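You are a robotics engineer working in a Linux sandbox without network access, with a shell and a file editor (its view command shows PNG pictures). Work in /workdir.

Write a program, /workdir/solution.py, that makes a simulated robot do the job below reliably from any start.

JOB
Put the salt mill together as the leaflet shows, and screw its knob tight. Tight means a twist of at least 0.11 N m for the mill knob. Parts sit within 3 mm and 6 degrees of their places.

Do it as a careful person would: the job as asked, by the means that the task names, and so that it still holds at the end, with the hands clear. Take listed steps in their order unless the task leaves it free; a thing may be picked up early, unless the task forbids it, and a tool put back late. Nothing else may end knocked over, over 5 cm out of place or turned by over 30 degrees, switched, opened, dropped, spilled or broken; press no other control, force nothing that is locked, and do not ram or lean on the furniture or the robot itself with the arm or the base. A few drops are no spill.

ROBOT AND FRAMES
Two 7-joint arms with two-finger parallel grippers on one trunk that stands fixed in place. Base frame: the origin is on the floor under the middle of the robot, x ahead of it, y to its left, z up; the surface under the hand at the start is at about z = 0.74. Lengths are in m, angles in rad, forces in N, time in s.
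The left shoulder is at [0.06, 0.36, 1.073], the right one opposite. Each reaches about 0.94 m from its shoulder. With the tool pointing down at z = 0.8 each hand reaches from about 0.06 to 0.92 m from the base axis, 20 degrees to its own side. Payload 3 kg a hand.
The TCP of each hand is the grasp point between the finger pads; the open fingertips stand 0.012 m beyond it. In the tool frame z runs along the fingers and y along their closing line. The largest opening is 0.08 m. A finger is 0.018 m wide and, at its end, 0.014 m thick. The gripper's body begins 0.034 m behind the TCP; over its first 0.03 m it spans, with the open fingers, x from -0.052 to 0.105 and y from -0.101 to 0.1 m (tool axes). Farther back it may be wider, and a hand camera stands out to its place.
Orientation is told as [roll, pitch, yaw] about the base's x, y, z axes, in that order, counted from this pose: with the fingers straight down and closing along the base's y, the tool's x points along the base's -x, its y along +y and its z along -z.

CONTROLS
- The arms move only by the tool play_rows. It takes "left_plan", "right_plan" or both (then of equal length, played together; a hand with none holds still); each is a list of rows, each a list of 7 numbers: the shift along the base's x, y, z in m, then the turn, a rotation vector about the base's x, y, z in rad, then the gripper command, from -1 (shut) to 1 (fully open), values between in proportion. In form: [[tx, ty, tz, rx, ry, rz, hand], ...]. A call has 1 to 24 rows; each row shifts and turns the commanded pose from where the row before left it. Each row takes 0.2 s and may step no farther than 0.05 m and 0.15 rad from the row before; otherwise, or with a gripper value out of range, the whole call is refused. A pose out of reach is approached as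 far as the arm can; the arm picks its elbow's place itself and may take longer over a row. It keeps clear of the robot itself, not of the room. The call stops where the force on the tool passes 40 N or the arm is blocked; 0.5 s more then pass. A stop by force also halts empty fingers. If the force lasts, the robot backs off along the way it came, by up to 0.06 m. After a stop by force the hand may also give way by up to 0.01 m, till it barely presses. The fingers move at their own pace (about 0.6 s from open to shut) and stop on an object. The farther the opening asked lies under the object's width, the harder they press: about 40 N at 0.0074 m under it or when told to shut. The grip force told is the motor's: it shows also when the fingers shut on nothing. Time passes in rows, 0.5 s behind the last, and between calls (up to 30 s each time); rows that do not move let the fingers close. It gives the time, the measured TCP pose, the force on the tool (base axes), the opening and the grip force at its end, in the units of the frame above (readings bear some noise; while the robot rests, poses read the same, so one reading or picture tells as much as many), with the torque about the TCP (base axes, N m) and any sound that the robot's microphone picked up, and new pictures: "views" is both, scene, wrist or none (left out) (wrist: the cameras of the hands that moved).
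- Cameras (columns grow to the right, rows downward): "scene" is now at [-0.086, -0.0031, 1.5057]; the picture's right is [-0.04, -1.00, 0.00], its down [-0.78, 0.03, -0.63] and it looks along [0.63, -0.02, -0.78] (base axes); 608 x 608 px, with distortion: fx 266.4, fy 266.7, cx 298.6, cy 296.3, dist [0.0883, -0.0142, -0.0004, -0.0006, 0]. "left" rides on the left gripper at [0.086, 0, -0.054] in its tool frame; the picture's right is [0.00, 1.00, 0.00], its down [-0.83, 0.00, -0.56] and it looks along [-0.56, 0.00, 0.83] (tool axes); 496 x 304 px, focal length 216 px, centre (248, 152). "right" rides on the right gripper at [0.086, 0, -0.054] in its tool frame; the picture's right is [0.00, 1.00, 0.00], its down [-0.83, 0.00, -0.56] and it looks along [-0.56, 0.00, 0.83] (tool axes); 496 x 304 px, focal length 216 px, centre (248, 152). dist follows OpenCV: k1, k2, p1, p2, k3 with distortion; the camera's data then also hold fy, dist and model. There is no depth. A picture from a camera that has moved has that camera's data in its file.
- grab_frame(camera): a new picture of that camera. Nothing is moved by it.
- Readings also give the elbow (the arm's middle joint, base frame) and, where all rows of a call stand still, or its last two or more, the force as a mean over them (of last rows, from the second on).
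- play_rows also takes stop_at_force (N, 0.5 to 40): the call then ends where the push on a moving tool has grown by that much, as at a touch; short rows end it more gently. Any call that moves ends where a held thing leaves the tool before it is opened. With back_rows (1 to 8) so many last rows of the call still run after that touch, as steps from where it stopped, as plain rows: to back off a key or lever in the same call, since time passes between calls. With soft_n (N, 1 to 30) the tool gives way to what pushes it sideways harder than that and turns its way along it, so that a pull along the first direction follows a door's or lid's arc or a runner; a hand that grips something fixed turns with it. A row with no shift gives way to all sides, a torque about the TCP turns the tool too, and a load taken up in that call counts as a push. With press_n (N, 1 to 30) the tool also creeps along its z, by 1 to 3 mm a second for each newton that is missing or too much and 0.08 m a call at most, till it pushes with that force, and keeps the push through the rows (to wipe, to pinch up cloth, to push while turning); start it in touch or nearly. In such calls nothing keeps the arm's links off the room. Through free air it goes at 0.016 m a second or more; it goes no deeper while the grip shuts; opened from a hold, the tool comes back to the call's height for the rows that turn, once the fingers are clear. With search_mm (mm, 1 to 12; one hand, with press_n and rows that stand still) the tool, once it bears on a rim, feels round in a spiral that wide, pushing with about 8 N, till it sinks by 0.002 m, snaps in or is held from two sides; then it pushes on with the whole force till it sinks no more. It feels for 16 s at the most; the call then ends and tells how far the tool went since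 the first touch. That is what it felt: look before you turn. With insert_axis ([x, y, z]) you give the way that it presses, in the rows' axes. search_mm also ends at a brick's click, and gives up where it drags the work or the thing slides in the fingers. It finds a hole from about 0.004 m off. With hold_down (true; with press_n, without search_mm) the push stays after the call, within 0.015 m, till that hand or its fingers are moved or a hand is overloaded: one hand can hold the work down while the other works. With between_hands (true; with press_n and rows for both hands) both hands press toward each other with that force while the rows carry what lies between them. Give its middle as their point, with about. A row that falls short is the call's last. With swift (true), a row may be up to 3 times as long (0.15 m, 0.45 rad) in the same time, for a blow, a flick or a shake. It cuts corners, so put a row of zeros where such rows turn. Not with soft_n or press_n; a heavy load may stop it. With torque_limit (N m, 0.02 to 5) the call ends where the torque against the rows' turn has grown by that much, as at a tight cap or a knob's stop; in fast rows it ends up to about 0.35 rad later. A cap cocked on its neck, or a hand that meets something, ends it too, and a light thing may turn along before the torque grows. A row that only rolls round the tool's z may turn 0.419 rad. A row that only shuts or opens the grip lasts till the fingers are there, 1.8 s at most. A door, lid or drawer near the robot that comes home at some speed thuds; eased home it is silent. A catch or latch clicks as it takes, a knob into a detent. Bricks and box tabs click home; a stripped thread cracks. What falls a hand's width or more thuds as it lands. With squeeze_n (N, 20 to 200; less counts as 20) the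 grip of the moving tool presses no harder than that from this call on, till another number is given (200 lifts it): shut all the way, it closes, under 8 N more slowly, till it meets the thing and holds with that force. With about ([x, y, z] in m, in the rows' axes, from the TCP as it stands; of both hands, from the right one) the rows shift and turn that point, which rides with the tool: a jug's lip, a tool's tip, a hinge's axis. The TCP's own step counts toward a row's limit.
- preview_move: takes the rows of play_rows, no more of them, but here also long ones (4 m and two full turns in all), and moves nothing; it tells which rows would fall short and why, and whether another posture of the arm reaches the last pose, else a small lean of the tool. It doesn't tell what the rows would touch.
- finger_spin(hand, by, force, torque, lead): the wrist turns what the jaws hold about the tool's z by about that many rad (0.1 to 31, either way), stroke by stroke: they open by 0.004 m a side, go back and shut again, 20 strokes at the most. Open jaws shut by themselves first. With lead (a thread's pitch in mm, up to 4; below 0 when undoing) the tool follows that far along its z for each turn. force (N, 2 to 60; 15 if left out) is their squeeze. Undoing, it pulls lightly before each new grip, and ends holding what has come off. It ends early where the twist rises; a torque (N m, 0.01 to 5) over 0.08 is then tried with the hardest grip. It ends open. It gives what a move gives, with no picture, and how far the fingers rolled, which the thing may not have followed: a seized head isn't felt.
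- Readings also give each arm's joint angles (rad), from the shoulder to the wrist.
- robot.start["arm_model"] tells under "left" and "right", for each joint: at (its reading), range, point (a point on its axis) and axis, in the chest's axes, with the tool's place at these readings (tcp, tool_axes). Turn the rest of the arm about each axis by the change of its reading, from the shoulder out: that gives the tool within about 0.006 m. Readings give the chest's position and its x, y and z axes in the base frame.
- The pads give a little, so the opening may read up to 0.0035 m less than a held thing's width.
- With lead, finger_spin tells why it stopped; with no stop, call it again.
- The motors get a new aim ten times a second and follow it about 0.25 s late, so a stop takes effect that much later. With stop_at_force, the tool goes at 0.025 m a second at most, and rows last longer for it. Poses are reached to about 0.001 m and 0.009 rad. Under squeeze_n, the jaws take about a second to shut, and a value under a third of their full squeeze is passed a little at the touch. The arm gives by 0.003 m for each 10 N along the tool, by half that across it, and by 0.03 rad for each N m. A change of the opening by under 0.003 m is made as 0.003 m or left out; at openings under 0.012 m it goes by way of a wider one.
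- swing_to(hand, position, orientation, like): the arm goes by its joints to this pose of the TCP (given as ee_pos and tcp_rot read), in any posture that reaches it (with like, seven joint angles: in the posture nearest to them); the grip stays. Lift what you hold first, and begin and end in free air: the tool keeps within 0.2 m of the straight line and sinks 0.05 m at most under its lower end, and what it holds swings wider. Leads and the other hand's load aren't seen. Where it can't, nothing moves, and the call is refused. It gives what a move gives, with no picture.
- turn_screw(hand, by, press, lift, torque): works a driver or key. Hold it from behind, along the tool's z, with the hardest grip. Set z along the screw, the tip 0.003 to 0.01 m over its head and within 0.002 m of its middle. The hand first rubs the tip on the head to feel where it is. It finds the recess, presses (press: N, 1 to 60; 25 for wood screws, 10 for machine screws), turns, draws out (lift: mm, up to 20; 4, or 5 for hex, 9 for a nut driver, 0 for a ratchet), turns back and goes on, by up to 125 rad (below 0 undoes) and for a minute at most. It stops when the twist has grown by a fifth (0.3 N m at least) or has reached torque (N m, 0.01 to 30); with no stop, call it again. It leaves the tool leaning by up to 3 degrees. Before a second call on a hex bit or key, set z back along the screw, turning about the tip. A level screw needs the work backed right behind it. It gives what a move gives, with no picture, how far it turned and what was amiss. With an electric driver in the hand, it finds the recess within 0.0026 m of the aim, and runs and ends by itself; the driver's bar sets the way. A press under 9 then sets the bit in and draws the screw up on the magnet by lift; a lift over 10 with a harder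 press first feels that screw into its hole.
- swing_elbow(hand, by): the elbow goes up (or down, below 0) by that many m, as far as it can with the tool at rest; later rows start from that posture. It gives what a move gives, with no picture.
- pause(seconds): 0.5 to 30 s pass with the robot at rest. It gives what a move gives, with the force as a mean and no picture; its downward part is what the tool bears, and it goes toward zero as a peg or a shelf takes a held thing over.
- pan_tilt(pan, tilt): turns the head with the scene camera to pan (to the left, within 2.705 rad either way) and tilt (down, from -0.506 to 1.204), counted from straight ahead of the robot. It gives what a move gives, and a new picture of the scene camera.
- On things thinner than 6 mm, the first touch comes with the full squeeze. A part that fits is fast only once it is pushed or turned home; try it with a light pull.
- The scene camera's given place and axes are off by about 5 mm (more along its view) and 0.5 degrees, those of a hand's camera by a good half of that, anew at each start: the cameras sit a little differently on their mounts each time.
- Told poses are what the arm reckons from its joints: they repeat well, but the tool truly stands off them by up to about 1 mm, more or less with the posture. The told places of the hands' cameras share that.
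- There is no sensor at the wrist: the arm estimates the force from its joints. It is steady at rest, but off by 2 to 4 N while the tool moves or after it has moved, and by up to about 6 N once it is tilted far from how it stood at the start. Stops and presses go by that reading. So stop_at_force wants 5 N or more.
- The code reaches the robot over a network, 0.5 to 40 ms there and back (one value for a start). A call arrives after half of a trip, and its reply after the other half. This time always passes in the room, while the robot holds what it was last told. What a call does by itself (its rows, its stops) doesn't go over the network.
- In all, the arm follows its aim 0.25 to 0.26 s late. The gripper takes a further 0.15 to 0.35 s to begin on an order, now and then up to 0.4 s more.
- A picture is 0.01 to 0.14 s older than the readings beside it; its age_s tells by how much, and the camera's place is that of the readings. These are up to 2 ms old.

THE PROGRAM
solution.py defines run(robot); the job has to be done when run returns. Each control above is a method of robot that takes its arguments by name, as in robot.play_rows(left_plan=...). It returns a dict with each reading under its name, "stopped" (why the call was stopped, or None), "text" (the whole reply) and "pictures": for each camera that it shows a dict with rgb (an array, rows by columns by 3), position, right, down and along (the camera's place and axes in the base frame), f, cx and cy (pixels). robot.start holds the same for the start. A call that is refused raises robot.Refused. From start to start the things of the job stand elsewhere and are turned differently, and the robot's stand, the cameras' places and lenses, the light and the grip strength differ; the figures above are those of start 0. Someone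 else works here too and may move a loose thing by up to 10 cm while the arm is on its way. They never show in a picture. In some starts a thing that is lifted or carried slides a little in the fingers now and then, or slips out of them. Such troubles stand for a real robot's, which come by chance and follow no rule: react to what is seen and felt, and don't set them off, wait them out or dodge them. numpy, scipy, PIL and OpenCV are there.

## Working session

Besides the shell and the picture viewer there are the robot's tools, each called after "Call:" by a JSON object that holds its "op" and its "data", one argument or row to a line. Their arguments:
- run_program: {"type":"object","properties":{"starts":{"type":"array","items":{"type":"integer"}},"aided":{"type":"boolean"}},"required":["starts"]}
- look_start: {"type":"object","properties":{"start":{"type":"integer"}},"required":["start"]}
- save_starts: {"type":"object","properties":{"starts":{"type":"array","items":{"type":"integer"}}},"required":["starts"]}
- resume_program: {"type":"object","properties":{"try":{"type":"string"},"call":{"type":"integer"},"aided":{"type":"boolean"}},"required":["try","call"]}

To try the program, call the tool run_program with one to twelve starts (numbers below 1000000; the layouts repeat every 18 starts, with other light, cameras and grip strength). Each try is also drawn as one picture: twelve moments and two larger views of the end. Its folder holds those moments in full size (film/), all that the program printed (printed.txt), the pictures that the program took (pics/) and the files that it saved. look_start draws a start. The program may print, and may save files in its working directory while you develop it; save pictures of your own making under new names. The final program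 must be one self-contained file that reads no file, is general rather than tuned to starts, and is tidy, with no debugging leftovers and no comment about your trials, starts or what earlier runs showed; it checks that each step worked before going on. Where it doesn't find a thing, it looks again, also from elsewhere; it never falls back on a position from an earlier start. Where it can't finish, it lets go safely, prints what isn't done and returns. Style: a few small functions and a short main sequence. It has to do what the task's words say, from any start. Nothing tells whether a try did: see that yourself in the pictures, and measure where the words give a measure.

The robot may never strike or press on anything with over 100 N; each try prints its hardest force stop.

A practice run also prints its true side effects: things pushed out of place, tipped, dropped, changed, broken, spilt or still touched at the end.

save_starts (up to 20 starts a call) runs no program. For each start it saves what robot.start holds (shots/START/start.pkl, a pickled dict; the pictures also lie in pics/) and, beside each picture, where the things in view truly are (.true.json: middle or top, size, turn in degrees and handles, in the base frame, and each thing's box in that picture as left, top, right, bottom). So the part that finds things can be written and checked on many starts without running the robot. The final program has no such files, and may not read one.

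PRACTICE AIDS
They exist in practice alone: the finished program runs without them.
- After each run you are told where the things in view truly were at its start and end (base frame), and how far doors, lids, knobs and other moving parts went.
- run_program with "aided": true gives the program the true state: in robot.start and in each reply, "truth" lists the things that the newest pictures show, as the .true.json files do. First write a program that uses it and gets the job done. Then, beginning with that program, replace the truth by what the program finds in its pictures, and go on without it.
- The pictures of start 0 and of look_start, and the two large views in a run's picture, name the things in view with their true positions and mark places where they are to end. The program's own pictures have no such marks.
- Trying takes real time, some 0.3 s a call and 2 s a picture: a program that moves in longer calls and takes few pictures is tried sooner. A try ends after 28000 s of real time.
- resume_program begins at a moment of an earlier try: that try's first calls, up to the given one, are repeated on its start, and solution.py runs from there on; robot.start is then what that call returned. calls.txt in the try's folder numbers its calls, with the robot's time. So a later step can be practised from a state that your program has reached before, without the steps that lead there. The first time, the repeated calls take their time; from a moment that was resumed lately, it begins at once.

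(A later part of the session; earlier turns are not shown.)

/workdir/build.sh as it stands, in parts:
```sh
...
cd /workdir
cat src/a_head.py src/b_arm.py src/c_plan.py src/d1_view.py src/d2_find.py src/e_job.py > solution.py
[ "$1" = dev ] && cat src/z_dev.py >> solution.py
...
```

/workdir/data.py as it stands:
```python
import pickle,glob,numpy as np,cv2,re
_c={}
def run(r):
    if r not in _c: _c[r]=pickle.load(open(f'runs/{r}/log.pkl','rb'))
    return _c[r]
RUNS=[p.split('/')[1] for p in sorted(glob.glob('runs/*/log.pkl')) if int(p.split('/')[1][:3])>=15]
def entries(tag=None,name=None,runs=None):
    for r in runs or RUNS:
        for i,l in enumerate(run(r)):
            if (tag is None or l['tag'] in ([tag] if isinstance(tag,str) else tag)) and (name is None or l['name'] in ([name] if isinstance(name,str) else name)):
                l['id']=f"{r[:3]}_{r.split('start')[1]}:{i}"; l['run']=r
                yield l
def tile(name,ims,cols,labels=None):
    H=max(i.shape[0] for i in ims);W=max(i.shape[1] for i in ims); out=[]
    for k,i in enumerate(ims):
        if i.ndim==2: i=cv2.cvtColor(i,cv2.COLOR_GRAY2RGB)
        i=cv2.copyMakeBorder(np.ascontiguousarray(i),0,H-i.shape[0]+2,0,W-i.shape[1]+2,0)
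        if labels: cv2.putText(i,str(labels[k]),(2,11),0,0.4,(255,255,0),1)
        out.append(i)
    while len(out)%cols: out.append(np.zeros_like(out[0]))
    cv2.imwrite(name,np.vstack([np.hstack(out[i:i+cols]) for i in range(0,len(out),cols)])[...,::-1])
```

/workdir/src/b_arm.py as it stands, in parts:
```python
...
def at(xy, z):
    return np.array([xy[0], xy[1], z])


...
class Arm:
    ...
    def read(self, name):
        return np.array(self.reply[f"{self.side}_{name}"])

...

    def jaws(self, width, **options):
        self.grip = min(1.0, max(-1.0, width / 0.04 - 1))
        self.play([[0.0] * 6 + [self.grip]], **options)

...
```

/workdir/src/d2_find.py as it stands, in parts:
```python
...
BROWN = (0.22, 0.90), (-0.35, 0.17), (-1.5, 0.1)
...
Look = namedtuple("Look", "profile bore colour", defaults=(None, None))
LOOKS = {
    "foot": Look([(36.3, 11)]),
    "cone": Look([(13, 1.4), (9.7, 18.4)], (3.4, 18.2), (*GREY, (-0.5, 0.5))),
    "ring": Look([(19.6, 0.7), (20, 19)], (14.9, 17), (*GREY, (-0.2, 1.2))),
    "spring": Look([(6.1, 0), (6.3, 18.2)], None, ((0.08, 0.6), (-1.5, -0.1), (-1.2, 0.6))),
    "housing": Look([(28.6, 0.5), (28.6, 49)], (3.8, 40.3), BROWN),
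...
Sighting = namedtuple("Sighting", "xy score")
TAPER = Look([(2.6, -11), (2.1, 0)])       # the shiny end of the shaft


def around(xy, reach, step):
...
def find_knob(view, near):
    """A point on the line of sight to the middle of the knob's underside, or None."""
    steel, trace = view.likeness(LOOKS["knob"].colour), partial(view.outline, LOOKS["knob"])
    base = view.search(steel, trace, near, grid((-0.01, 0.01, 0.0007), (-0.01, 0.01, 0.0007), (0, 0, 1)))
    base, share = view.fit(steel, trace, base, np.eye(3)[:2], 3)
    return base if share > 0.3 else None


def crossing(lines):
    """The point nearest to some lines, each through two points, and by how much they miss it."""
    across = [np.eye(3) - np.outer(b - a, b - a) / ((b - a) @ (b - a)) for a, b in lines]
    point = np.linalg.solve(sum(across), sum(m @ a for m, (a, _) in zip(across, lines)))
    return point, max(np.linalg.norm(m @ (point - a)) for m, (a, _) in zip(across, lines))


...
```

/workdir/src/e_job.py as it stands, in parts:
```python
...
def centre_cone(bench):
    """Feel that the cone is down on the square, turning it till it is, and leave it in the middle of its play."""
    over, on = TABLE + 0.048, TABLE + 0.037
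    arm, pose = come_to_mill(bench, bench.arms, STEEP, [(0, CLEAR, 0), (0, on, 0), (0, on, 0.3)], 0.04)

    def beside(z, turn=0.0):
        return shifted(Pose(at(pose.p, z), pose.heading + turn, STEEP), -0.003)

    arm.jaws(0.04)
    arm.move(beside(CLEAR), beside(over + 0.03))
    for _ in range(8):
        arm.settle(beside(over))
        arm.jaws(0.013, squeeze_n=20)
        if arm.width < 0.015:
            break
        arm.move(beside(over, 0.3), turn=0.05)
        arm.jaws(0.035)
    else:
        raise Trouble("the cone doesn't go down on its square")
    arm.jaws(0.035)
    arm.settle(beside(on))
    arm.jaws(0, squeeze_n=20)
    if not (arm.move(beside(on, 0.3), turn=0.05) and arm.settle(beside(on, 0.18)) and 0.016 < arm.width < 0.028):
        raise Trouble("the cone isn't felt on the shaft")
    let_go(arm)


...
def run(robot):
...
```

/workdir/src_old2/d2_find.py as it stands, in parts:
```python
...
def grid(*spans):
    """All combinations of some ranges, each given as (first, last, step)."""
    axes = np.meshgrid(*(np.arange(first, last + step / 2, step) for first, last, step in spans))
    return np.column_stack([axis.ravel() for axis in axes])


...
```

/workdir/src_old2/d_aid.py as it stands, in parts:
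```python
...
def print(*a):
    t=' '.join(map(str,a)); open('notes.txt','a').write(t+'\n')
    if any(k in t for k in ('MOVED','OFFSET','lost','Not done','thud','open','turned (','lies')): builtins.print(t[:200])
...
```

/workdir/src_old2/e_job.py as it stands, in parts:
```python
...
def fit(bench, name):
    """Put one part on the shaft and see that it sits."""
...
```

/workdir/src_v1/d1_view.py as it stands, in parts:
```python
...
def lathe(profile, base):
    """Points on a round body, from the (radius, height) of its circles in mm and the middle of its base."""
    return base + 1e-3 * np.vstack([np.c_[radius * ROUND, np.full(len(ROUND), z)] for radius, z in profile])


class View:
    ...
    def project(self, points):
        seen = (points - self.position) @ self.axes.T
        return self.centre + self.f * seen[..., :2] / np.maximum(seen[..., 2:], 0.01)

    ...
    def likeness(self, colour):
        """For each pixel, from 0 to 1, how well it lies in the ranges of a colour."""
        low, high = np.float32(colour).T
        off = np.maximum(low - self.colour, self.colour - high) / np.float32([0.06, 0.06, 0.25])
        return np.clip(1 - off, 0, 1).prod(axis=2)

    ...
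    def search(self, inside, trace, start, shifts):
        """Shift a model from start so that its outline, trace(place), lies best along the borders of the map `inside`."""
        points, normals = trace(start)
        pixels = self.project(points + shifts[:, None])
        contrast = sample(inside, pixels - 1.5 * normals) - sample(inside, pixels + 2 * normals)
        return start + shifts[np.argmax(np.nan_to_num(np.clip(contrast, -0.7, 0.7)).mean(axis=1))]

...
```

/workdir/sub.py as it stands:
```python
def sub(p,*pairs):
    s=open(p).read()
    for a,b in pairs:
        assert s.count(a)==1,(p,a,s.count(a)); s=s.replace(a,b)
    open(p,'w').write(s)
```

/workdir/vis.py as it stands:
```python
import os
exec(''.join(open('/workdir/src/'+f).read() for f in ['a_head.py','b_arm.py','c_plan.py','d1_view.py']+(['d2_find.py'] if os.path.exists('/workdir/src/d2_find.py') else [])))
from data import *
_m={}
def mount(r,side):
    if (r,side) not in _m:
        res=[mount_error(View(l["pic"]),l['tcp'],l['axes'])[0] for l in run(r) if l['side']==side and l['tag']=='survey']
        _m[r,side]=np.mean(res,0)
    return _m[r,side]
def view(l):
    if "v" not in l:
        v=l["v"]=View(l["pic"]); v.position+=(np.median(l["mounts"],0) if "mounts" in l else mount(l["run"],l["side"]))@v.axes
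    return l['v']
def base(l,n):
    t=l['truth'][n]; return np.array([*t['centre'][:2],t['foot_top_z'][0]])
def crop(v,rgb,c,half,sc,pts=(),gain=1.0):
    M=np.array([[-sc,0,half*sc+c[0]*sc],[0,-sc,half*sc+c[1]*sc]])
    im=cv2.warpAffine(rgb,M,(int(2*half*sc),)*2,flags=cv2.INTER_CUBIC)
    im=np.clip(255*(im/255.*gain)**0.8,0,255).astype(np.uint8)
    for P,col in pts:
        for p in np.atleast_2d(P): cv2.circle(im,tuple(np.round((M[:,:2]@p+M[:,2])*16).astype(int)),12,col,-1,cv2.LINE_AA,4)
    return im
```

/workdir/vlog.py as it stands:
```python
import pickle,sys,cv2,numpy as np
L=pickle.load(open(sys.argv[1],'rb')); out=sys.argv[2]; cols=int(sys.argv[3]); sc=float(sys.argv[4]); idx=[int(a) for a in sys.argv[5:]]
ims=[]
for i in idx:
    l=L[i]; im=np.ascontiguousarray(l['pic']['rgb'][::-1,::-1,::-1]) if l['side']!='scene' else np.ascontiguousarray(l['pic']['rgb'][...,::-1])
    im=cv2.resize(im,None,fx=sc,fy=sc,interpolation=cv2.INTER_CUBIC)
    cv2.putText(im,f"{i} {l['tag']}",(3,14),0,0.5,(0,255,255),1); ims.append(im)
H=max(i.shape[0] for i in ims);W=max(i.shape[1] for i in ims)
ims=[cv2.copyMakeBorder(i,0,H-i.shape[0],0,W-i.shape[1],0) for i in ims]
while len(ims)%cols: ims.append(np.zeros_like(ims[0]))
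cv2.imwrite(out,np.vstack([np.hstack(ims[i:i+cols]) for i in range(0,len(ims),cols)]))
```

View /tmp/a.png

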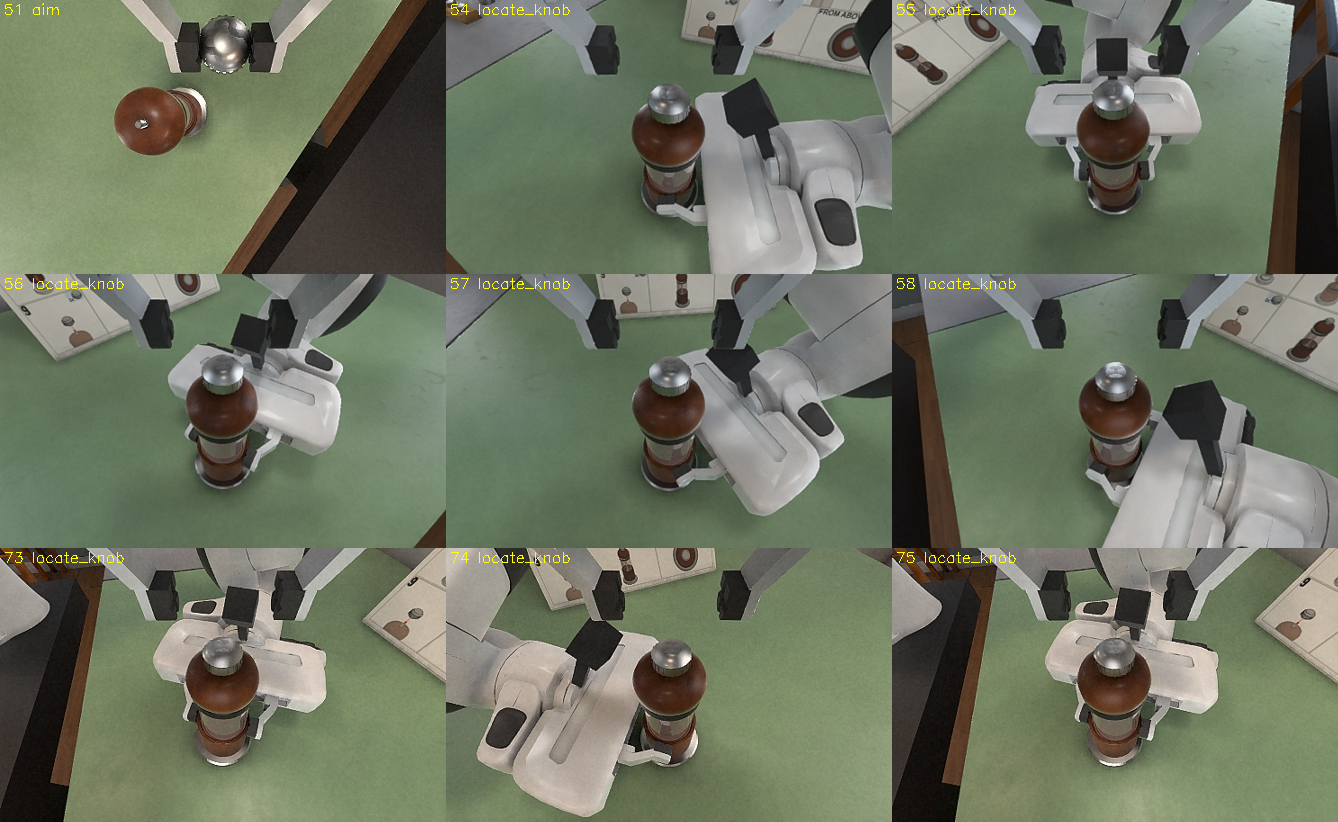

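```bash
cd /workdir && cat > t_kn.py <<'E'
from vis import *
L=run('031_start17'); ims=[]
for i in (54,55,56,57,58,73,74,75):
    l=L[i]; v=view(l); b=base(l,'knob'); b[:2]=l['truth']['foot']['centre'][:2]
    print(i,b,l['truth']['knob']['centre'])
    pts=[(v.project(lathe([(13,0)],b)),(255,0,0)),(v.project(lathe([(13,6)],b)),(0,255,0))]
    ims.append(crop(v,l['pic']['rgb'],v.project(b+[0,0,.004]),40,4.5,pts if i%2 else (),1.3))
tile('/tmp/a.png',ims,4)
E
python t_kn.py
```

```text
54 [ 0.421 -0.002  0.898] [0.421, -0.002, 0.907]
55 [ 0.421 -0.002  0.898] [0.421, -0.002, 0.907]
56 [ 0.421 -0.002  0.898] [0.421, -0.002, 0.907]
57 [ 0.421 -0.002  0.898] [0.421, -0.002, 0.907]
58 [ 0.421 -0.001  0.892] [0.421, -0.001, 0.901]
73 [ 0.421 -0.001  0.892] [0.421, -0.001, 0.901]
74 [ 0.421 -0.001  0.892] [0.421, -0.001, 0.901]
75 [ 0.421 -0.001  0.892] [0.421, -0.001, 0.901]
```

View /tmp/a.png

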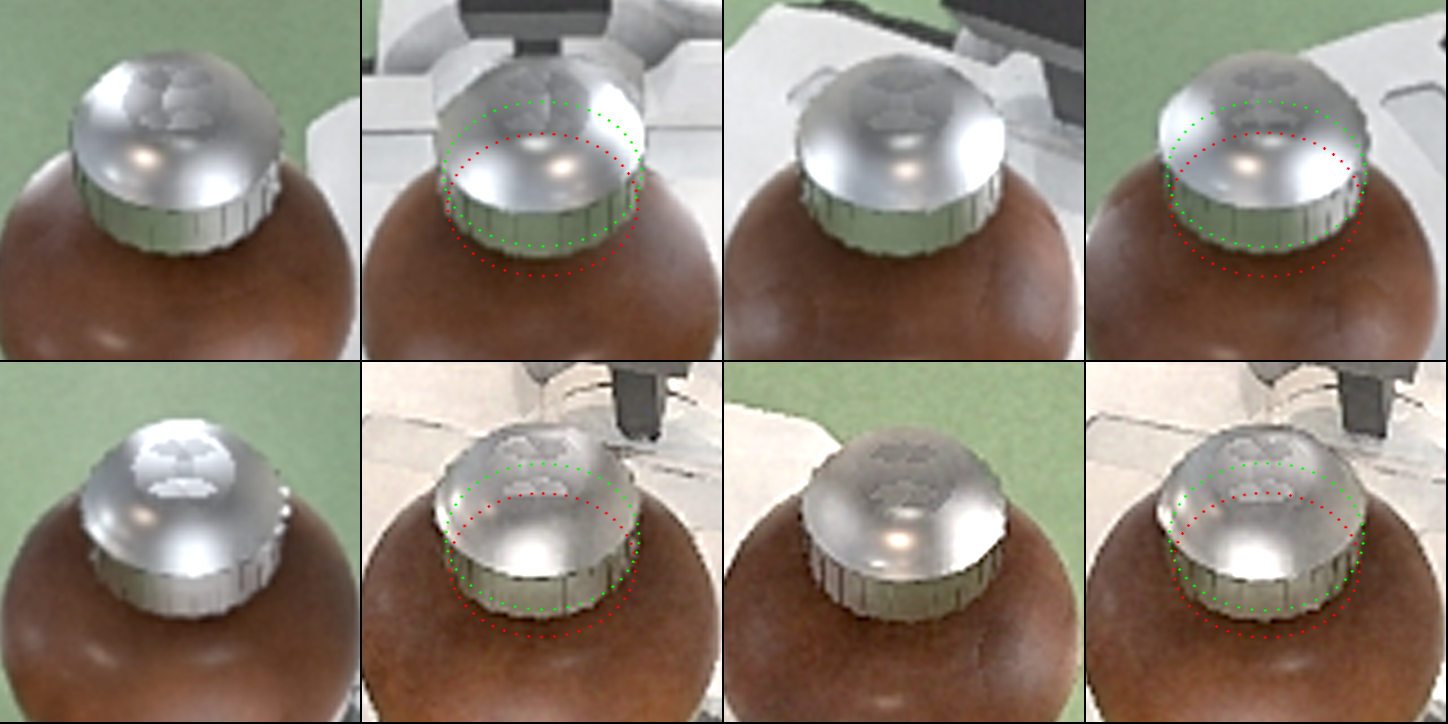

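```bash
cd /workdir && python - <<'E'
from sub import sub
sub('src/d2_find.py',('''    steel, trace = view.likeness(LOOKS["knob"].colour), partial(view.outline, LOOKS["knob"])
    base = view.search(steel, trace, near, grid((-0.01, 0.01, 0.0007), (-0.01, 0.01, 0.0007), (0, 0, 1)))
    base, share = view.fit(steel, trace, base, np.eye(3)[:2], 3)
    return base if share > 0.3 else None
''','''    steel, trace = 1 - view.likeness(BROWN), partial(view.outline, KNURL)
    base = view.search(steel, trace, near, grid((-0.01, 0.01, 0.0007), (-0.01, 0.01, 0.0007), (0, 0, 1)))
    base, share = view.fit(steel, trace, base, np.eye(3)[:2], 3)
    return base if share > 0.2 else None
'''),
('''# the shiny end of the shaft
''','''# the shiny end of the shaft
KNURL = Look([(13, 4), (13, 12.8)])        # the knob's flank, which shows against the head
'''))
sub('src/b_arm.py',('''    def jaws(self, width''','''    def spin(self, **options):
        """Turn what is between the jaws stroke by stroke. Returns why that ended early."""
        wrist = self.read("joint angles")[6]
        self.reply = self.robot.finger_spin(hand=self.side, **options)
        self.heading -= self.read("joint angles")[6] - wrist
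        return self.reply["stopped"] or ""

    def jaws(self, width'''))
sub('src/e_job.py',('''    for _ in range(8):
        arm.reply = arm.robot.finger_spin(hand=arm.side, by=31, force=15, torque=0.2, lead=1)
        if "twist" in (arm.reply["stopped"] or ""):
            break
    else:
''','''    if not any("twist" in arm.spin(by=31, force=15, torque=0.2, lead=1) for _ in range(8)):
'''))
E
cat > t_kn.py <<'E'
from vis import *
L=run('031_start17'); ims=[]; lines={}
for i in (54,55,56,57,58,73,74,75,76):
    l=L[i]; v=view(l); b=base(l,'knob'); near=at(b,.895)
    p=find_knob(v,near); d=v.dbg
    print(i,b,p,np.mean(d[2]*(abs(d[3])<1.2)).round(2)); lines[i]=(v.position,p)
    ims.append(crop(v,l['pic']['rgb'],v.project(b+[0,0,.004]),40,3.5,[(d[0],(255,0,0)),(d[1][d[2]>.4],(0,255,0))],1.3))
for pr in ((54,55),(54,56),(55,57),(56,57),(54,57),(73,74),(75,76)): print(pr,crossing([lines[i] for i in pr]))
tile('/tmp/a.png',ims,5)
E
python t_kn.py
```

```text
54 [ 0.421 -0.002  0.898] [ 4.23489520e-01 -2.79939109e-04  8.95000000e-01] 0.46
55 [ 0.421 -0.002  0.898] [ 0.42238294 -0.00379497  0.895     ] 0.44
56 [ 0.421 -0.002  0.898] [ 0.42326239 -0.00292766  0.895     ] 0.48
57 [ 0.421 -0.002  0.898] [ 0.42392325 -0.00164569  0.895     ] 0.46
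58 [ 0.421 -0.001  0.892] [ 0.42319234 -0.00144114  0.895     ] 0.21
73 [ 0.421 -0.001  0.892] [0.42112089 0.00273222 0.895     ] 0.36
74 [ 0.421 -0.001  0.892] [ 0.42399688 -0.0017118   0.895     ] 0.34
75 [ 0.421 -0.001  0.892] [0.4214339  0.00260264 0.895     ] 0.3
76 [ 0.421 -0.001  0.892] [ 0.42423551 -0.00195442  0.895     ] 0.43
(54, 55) (array([ 0.42115817, -0.00157179,  0.89791657]), np.float64(0.0001029158274414304))
(54, 56) (array([ 0.42117876, -0.00158332,  0.89788717]), np.float64(0.00010188753723421307))
(55, 57) (array([ 0.42120702, -0.00167311,  0.89784936]), np.float64(0.00013102445581310198))
(56, 57) (array([ 0.42132933, -0.00169597,  0.89771732]), np.float64(0.00012062457943853067))
(54, 57) (array([ 0.42100636, -0.00172882,  0.89826895]), np.float64(9.454309207378987e-06))
(73, 74) (array([ 4.20350721e-01, -6.78577461e-04,  8.99052329e-01]), np.float64(0.00013132046929848355))
(75, 76) (array([ 0.42060543, -0.00091757,  0.89915934]), np.float64(8.303495933226085e-05))
```

```bash
cd /workdir && cat > t_kn.py <<'E'
from vis import *
L=run('031_start17'); ims=[]; lines={}
for i in (54,56,58,73,74):
    l=L[i]; v=view(l); b=base(l,'knob'); c=v.project(b+[0,0,.004])
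    ims.append(crop(v,l['pic']['rgb'],c,40,3.2,[],1.3))
    for m in (v.likeness(BROWN),v.colour[...,0],v.colour[...,2]/3+.5):
        ims.append(crop(v,np.dstack([np.clip(m,0,1)*255]*3),c,40,3.2))
tile('/tmp/a.png',ims,4)
E
python t_kn.py
```

```text
/workdir/vis.py:19: RuntimeWarning: invalid value encountered in power
  im=np.clip(255*(im/255.*gain)**0.8,0,255).astype(np.uint8)
/workdir/vis.py:19: RuntimeWarning: invalid value encountered in cast
  im=np.clip(255*(im/255.*gain)**0.8,0,255).astype(np.uint8)
```

View /tmp/a.png

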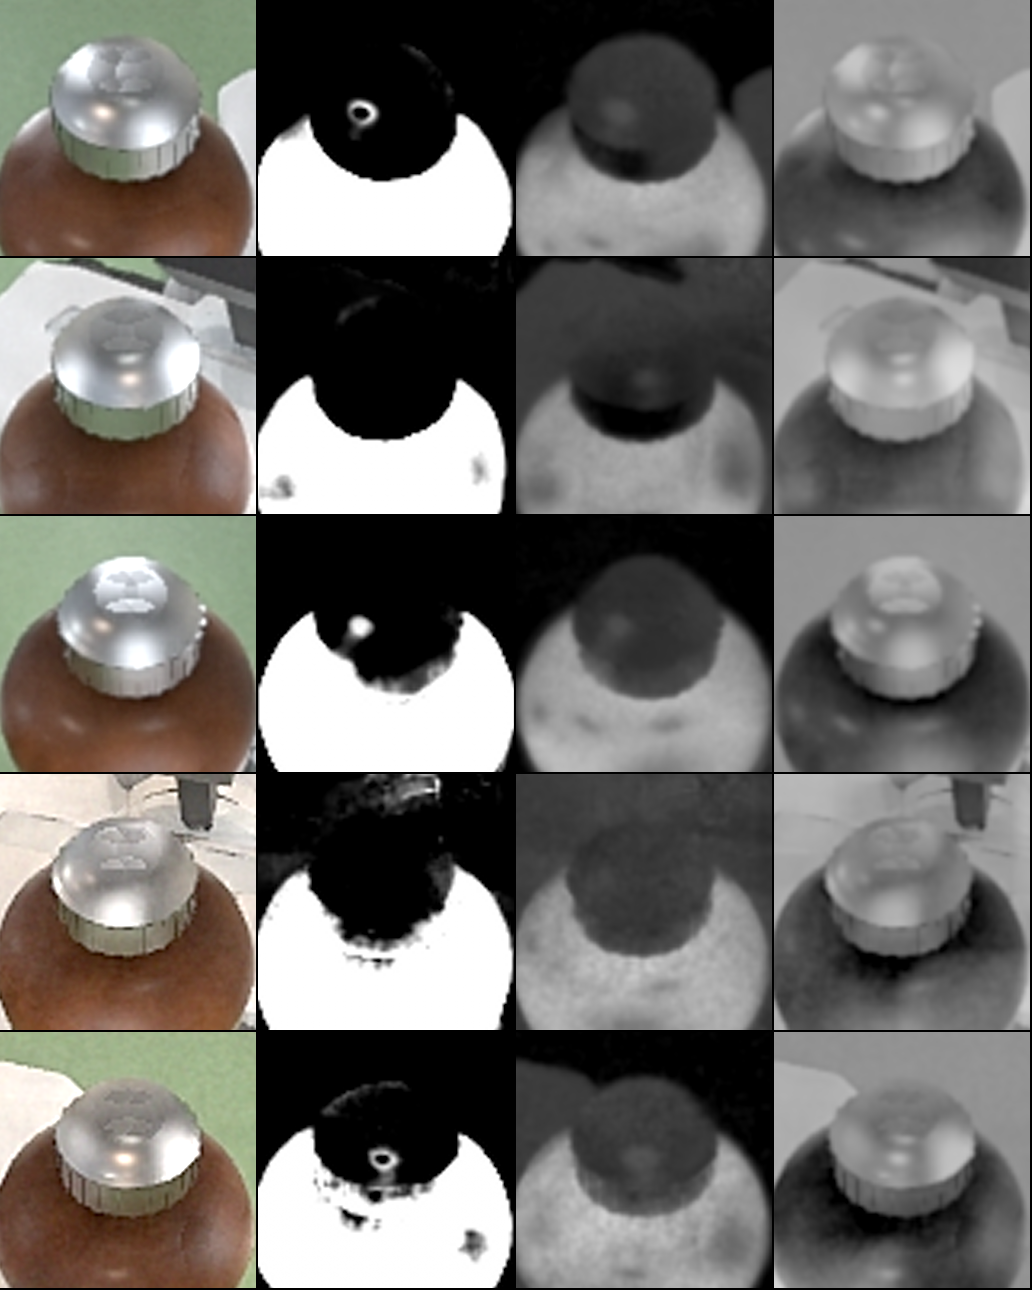

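```bash
cd /workdir && python - <<'E'
from sub import sub
sub('src/d2_find.py',('steel, trace = 1 - view.likeness(BROWN), partial','steel, trace = view.colour @ np.float32([-1.5, 0, 0.4]), partial'))
E
cat > t_kn.py <<'E'
from vis import *
L=run('031_start17'); ims=[]; lines={}
for i in (54,55,56,57,58,73,74,75,76):
    l=L[i]; v=view(l); b=base(l,'knob'); near=at(b,.895)
    p=find_knob(v,near); d=v.dbg
    print(i,b,p,np.mean(d[2]*(abs(d[3])<1.2)).round(2)); lines[i]=(v.position,p)
for pr in ((54,55),(54,56),(55,57),(56,57),(54,57),(73,74),(75,76)): print(pr,crossing([lines[i] for i in pr]))
L=run('031_start14')
l=L[12]; print(l['truth']['ring'], l['tcp'], math.degrees(l['heading']))
E
python t_kn.py; python vlog.py runs/031_start14/log.pkl /tmp/a.png 2 1.3 11 12 74 89
```

```text
54 [ 0.421 -0.002  0.898] [ 4.23485434e-01 -2.75494512e-04  8.95000000e-01] 0.4
55 [ 0.421 -0.002  0.898] [ 0.4224592  -0.00372786  0.895     ] 0.42
56 [ 0.421 -0.002  0.898] [ 0.42325062 -0.0029525   0.895     ] 0.49
57 [ 0.421 -0.002  0.898] [ 0.42393211 -0.00166245  0.895     ] 0.47
58 [ 0.421 -0.001  0.892] [ 0.4203411  -0.00282395  0.895     ] 0.4
73 [ 0.421 -0.001  0.892] [ 0.41991898 -0.00260289  0.895     ] 0.39
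74 [ 0.421 -0.001  0.892] [ 4.18586488e-01 -1.64734283e-04  8.95000000e-01] 0.35
75 [ 0.421 -0.001  0.892] [ 0.41994828 -0.00284577  0.895     ] 0.32
76 [ 0.421 -0.001  0.892] [ 4.18578578e-01 -5.61071092e-04  8.95000000e-01] 0.36
(54, 55) (array([ 0.42123304, -0.00153915,  0.89785443]), np.float64(7.690658776882136e-05))
(54, 56) (array([ 0.42114743, -0.00159356,  0.89791823]), np.float64(0.00010498345563046425))
(55, 57) (array([ 0.42132528, -0.00168918,  0.89773733]), np.float64(0.00012356932288226346))
(56, 57) (array([ 0.42130707, -0.00171174,  0.89774205]), np.float64(0.00012723801623669076))
(54, 57) (array([ 0.42096461, -0.00174695,  0.89832217]), np.float64(7.435663519739318e-06))
(73, 74) (array([ 4.20400142e-01, -7.34088908e-04,  8.92731622e-01]), np.float64(1.6317875508547086e-05))
(75, 76) (array([ 0.42036624, -0.00108399,  0.8927933 ]), np.float64(3.158354805852065e-05))
{'name': 'grinding ring', 'centre': [0.658, -0.464, 0.75], 'size': [0.04, 0.04, 0.02], 'yaw': -91.0, 'tilt': 0, 'foot_top_z': [0.74, 0.76]} [ 0.7082 -0.4399  0.8016] 97.86163367238811
```

View /tmp/a.png

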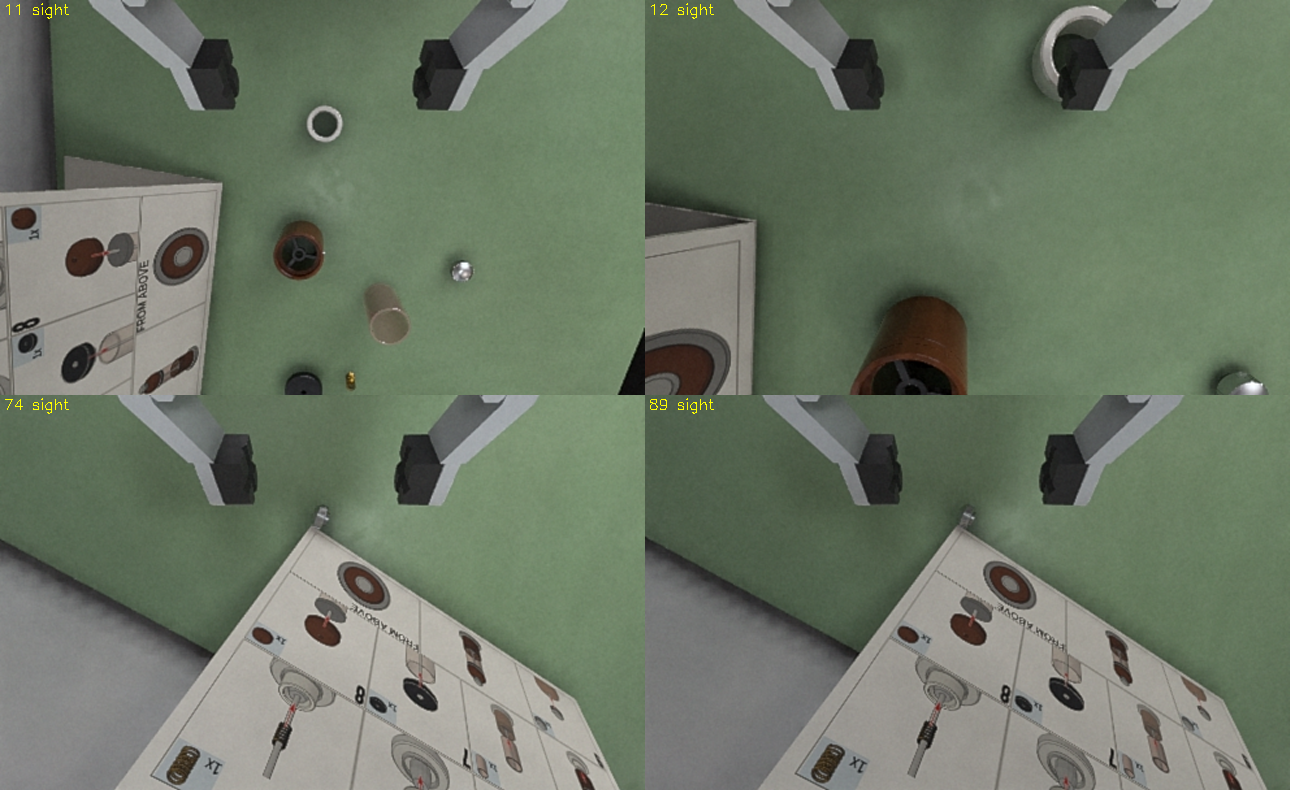

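```bash
cd /workdir && cat > build.sh <<'E'
#!/bin/sh
# ./build.sh dev -> with logging ; ./build.sh -> final
cd /workdir
cat src/[a-y]*.py > solution.py
if [ "$1" = dev ]; then cat src/z_dev.py >> solution.py; else sed -i '/self\.dbg/d' solution.py; fi
python -c "import solution"
E
./build.sh; wc -l solution.py
```

```text
1020 solution.py
```

Call:
{"op": "run_program", "data": {
  "starts": [100,101,102]
}}

```text
start 100: the program ran to its end; ended at 621 s after 431 calls; force stops 0; side effects: none; picture: runs/032_start100/film.png
truly, at the start (base frame, m): mill foot middle [0.615, 0.029, 0.821], turned 0.0 degrees; grinding cone middle [0.535, -0.024, 0.749], turned 56.0 degrees; grinding ring middle [0.629, -0.126, 0.75], turned -52.0 degrees; mill spring middle [0.627, 0.192, 0.749], turned -73.0 degrees; mill housing middle [0.735, -0.185, 0.765], turned -4.0 degrees; clear barrel middle [0.734, 0.026, 0.77], turned 68.0 degrees; barrel plate middle [0.621, -0.373, 0.747], turned 104.0 degrees; mill head middle [0.756, 0.251, 0.753], turned 105.0 degrees; mill knob middle [0.574, -0.279, 0.749], turned -118.0 degrees
truly, at the end (base frame, m): mill foot middle [0.401, 0.027, 0.821], turned 5.0 degrees; mill housing middle [0.401, 0.026, 0.779], turned 31.0 degrees; clear barrel middle [0.778, 0.01, 0.764], turned 79.0 degrees; barrel plate middle [0.621, -0.373, 0.747], turned 104.0 degrees; mill head middle [0.756, 0.251, 0.753], turned 105.0 degrees; mill knob middle [0.574, -0.279, 0.749], turned -118.0 degrees
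Stopped, as the barrel isn't where it was. Not done: fit the barrel; fit the plate; fit the head; fit the knob.

start 101: the program ran to its end; ended at 764 s after 453 calls; force stops 0; side effects: none; picture: runs/032_start101/film.png
truly, at the start (base frame, m): mill foot middle [0.663, -0.042, 0.821], turned -111.0 degrees; grinding cone middle [0.771, 0.167, 0.749], turned 49.0 degrees; grinding ring middle [0.449, -0.171, 0.75], turned 78.0 degrees; mill spring middle [0.781, -0.011, 0.749], turned 108.0 degrees; mill housing middle [0.745, -0.251, 0.765], turned 92.0 degrees; clear barrel middle [0.571, 0.188, 0.77], turned 96.0 degrees; barrel plate middle [0.691, -0.416, 0.747], turned -73.0 degrees; mill head middle [0.688, 0.07, 0.753], turned 55.0 degrees; mill knob middle [0.542, -0.143, 0.749], turned 84.0 degrees
truly, at the end (base frame, m): mill foot middle [0.461, 0.001, 0.821], turned -115.0 degrees; grinding ring middle [0.461, 0.001, 0.764], turned 81.0 degrees; mill housing middle [0.462, 0.001, 0.779], turned 107.0 degrees; clear barrel middle [0.461, 0.001, 0.827], turned 102.0 degrees; barrel plate middle [0.461, 0.002, 0.858], turned -82.0 degrees; mill head middle [0.461, 0.001, 0.879], turned 52.0 degrees; mill knob middle [0.461, 0.001, 0.901], turned 40.0 degrees

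start 102: the program ran to its end; ended at 696 s after 434 calls; force stops 0; side effects: none; picture: runs/032_start102/film.png
truly, at the start (base frame, m): mill foot middle [0.487, -0.225, 0.821], turned -163.0 degrees; grinding cone middle [0.616, -0.306, 0.749], turned -134.0 degrees; grinding ring middle [0.758, -0.365, 0.75], turned 135.0 degrees; mill spring middle [0.75, 0.101, 0.749], turned -156.0 degrees; mill housing middle [0.773, -0.191, 0.765], turned 106.0 degrees; clear barrel middle [0.692, -0.203, 0.77], turned 93.0 degrees; barrel plate middle [0.495, -0.433, 0.747], turned 68.0 degrees; mill head middle [0.701, -0.037, 0.753], turned -134.0 degrees; mill knob middle [0.735, -0.523, 0.749], turned -126.0 degrees
truly, at the end (base frame, m): mill foot middle [0.458, -0.002, 0.821], turned -159.0 degrees; grinding cone middle [0.458, -0.002, 0.763], turned -154.0 degrees; grinding ring middle [0.459, -0.002, 0.764], turned -168.0 degrees; mill housing middle [0.458, -0.002, 0.779], turned 132.0 degrees; clear barrel middle [0.459, -0.002, 0.827], turned 89.0 degrees; barrel plate middle [0.459, -0.002, 0.858], turned 72.0 degrees; mill head middle [0.458, -0.002, 0.879], turned -122.0 degrees; mill knob middle [0.458, -0.002, 0.901], turned -127.0 degrees; pourer block middle [0.555, 0.73, 0.751], turned -90.0 degrees
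```

```bash
cd /workdir && python - <<'E'
from data import *
for r in RUNS:
    if int(r[:3])<18: continue
    out=[];last=None
    for i,l in enumerate(run(r)):
        t=l['truth']
        if 'cone' in l['seen'] and 'foot' in l['seen'] and math.dist(t['cone']['centre'][:2],t['foot']['centre'][:2])<0.003 and t['cone']['centre'][2]<.77 if (math:=__import__('math')) else 0:
            o=((t['cone']['yaw']-t['foot']['yaw']+45)%90-45,t['foot']['yaw'])
            if o!=last: out.append(f"{l['tag'][:5]}/{l['name'][:4]}:{o[0]:.0f}({o[1]:.0f})")
            last=o
    if out: print(r,' '.join(out))
E
```

```text
018_start0 sight/foot:7(-171) sight/ring:2(-156)
019_start10 sight/ring:2(4)
019_start13 sight/foot:1(102) sight/ring:3(109) aim/knob:4(109) aim/knob:3(110)
019_start2 sight/foot:5(-16) sight/ring:3(-6)
019_start3 sight/foot:-1(1) sight/ring:3(8) check/ring:1(8) check/head:2(8)
019_start8 sight/foot:-7(-136) sight/ring:2(-131)
019_start9 sight/foot:7(39) sight/ring:2(50)
025_start13 sight/foot:-1(102) sight/ring:3(105)
025_start14 sight/ring:3(180) aim/knob:3(179) aim/knob:1(178) aim/knob:1(177)
025_start15 sight/foot:6(95) sight/ring:3(107) check/ring:2(107) aim/knob:1(108)
025_start16 sight/ring:3(60)
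025_start17 sight/foot:-8(-60) sight/ring:0(-60)
025_start8 sight/foot:-7(-136) sight/ring:3(-136)
031_start14 sight/foot:-7(177) sight/ring:2(178)
031_start17 sight/foot:-5(-45) sight/ring:2(-44)
```

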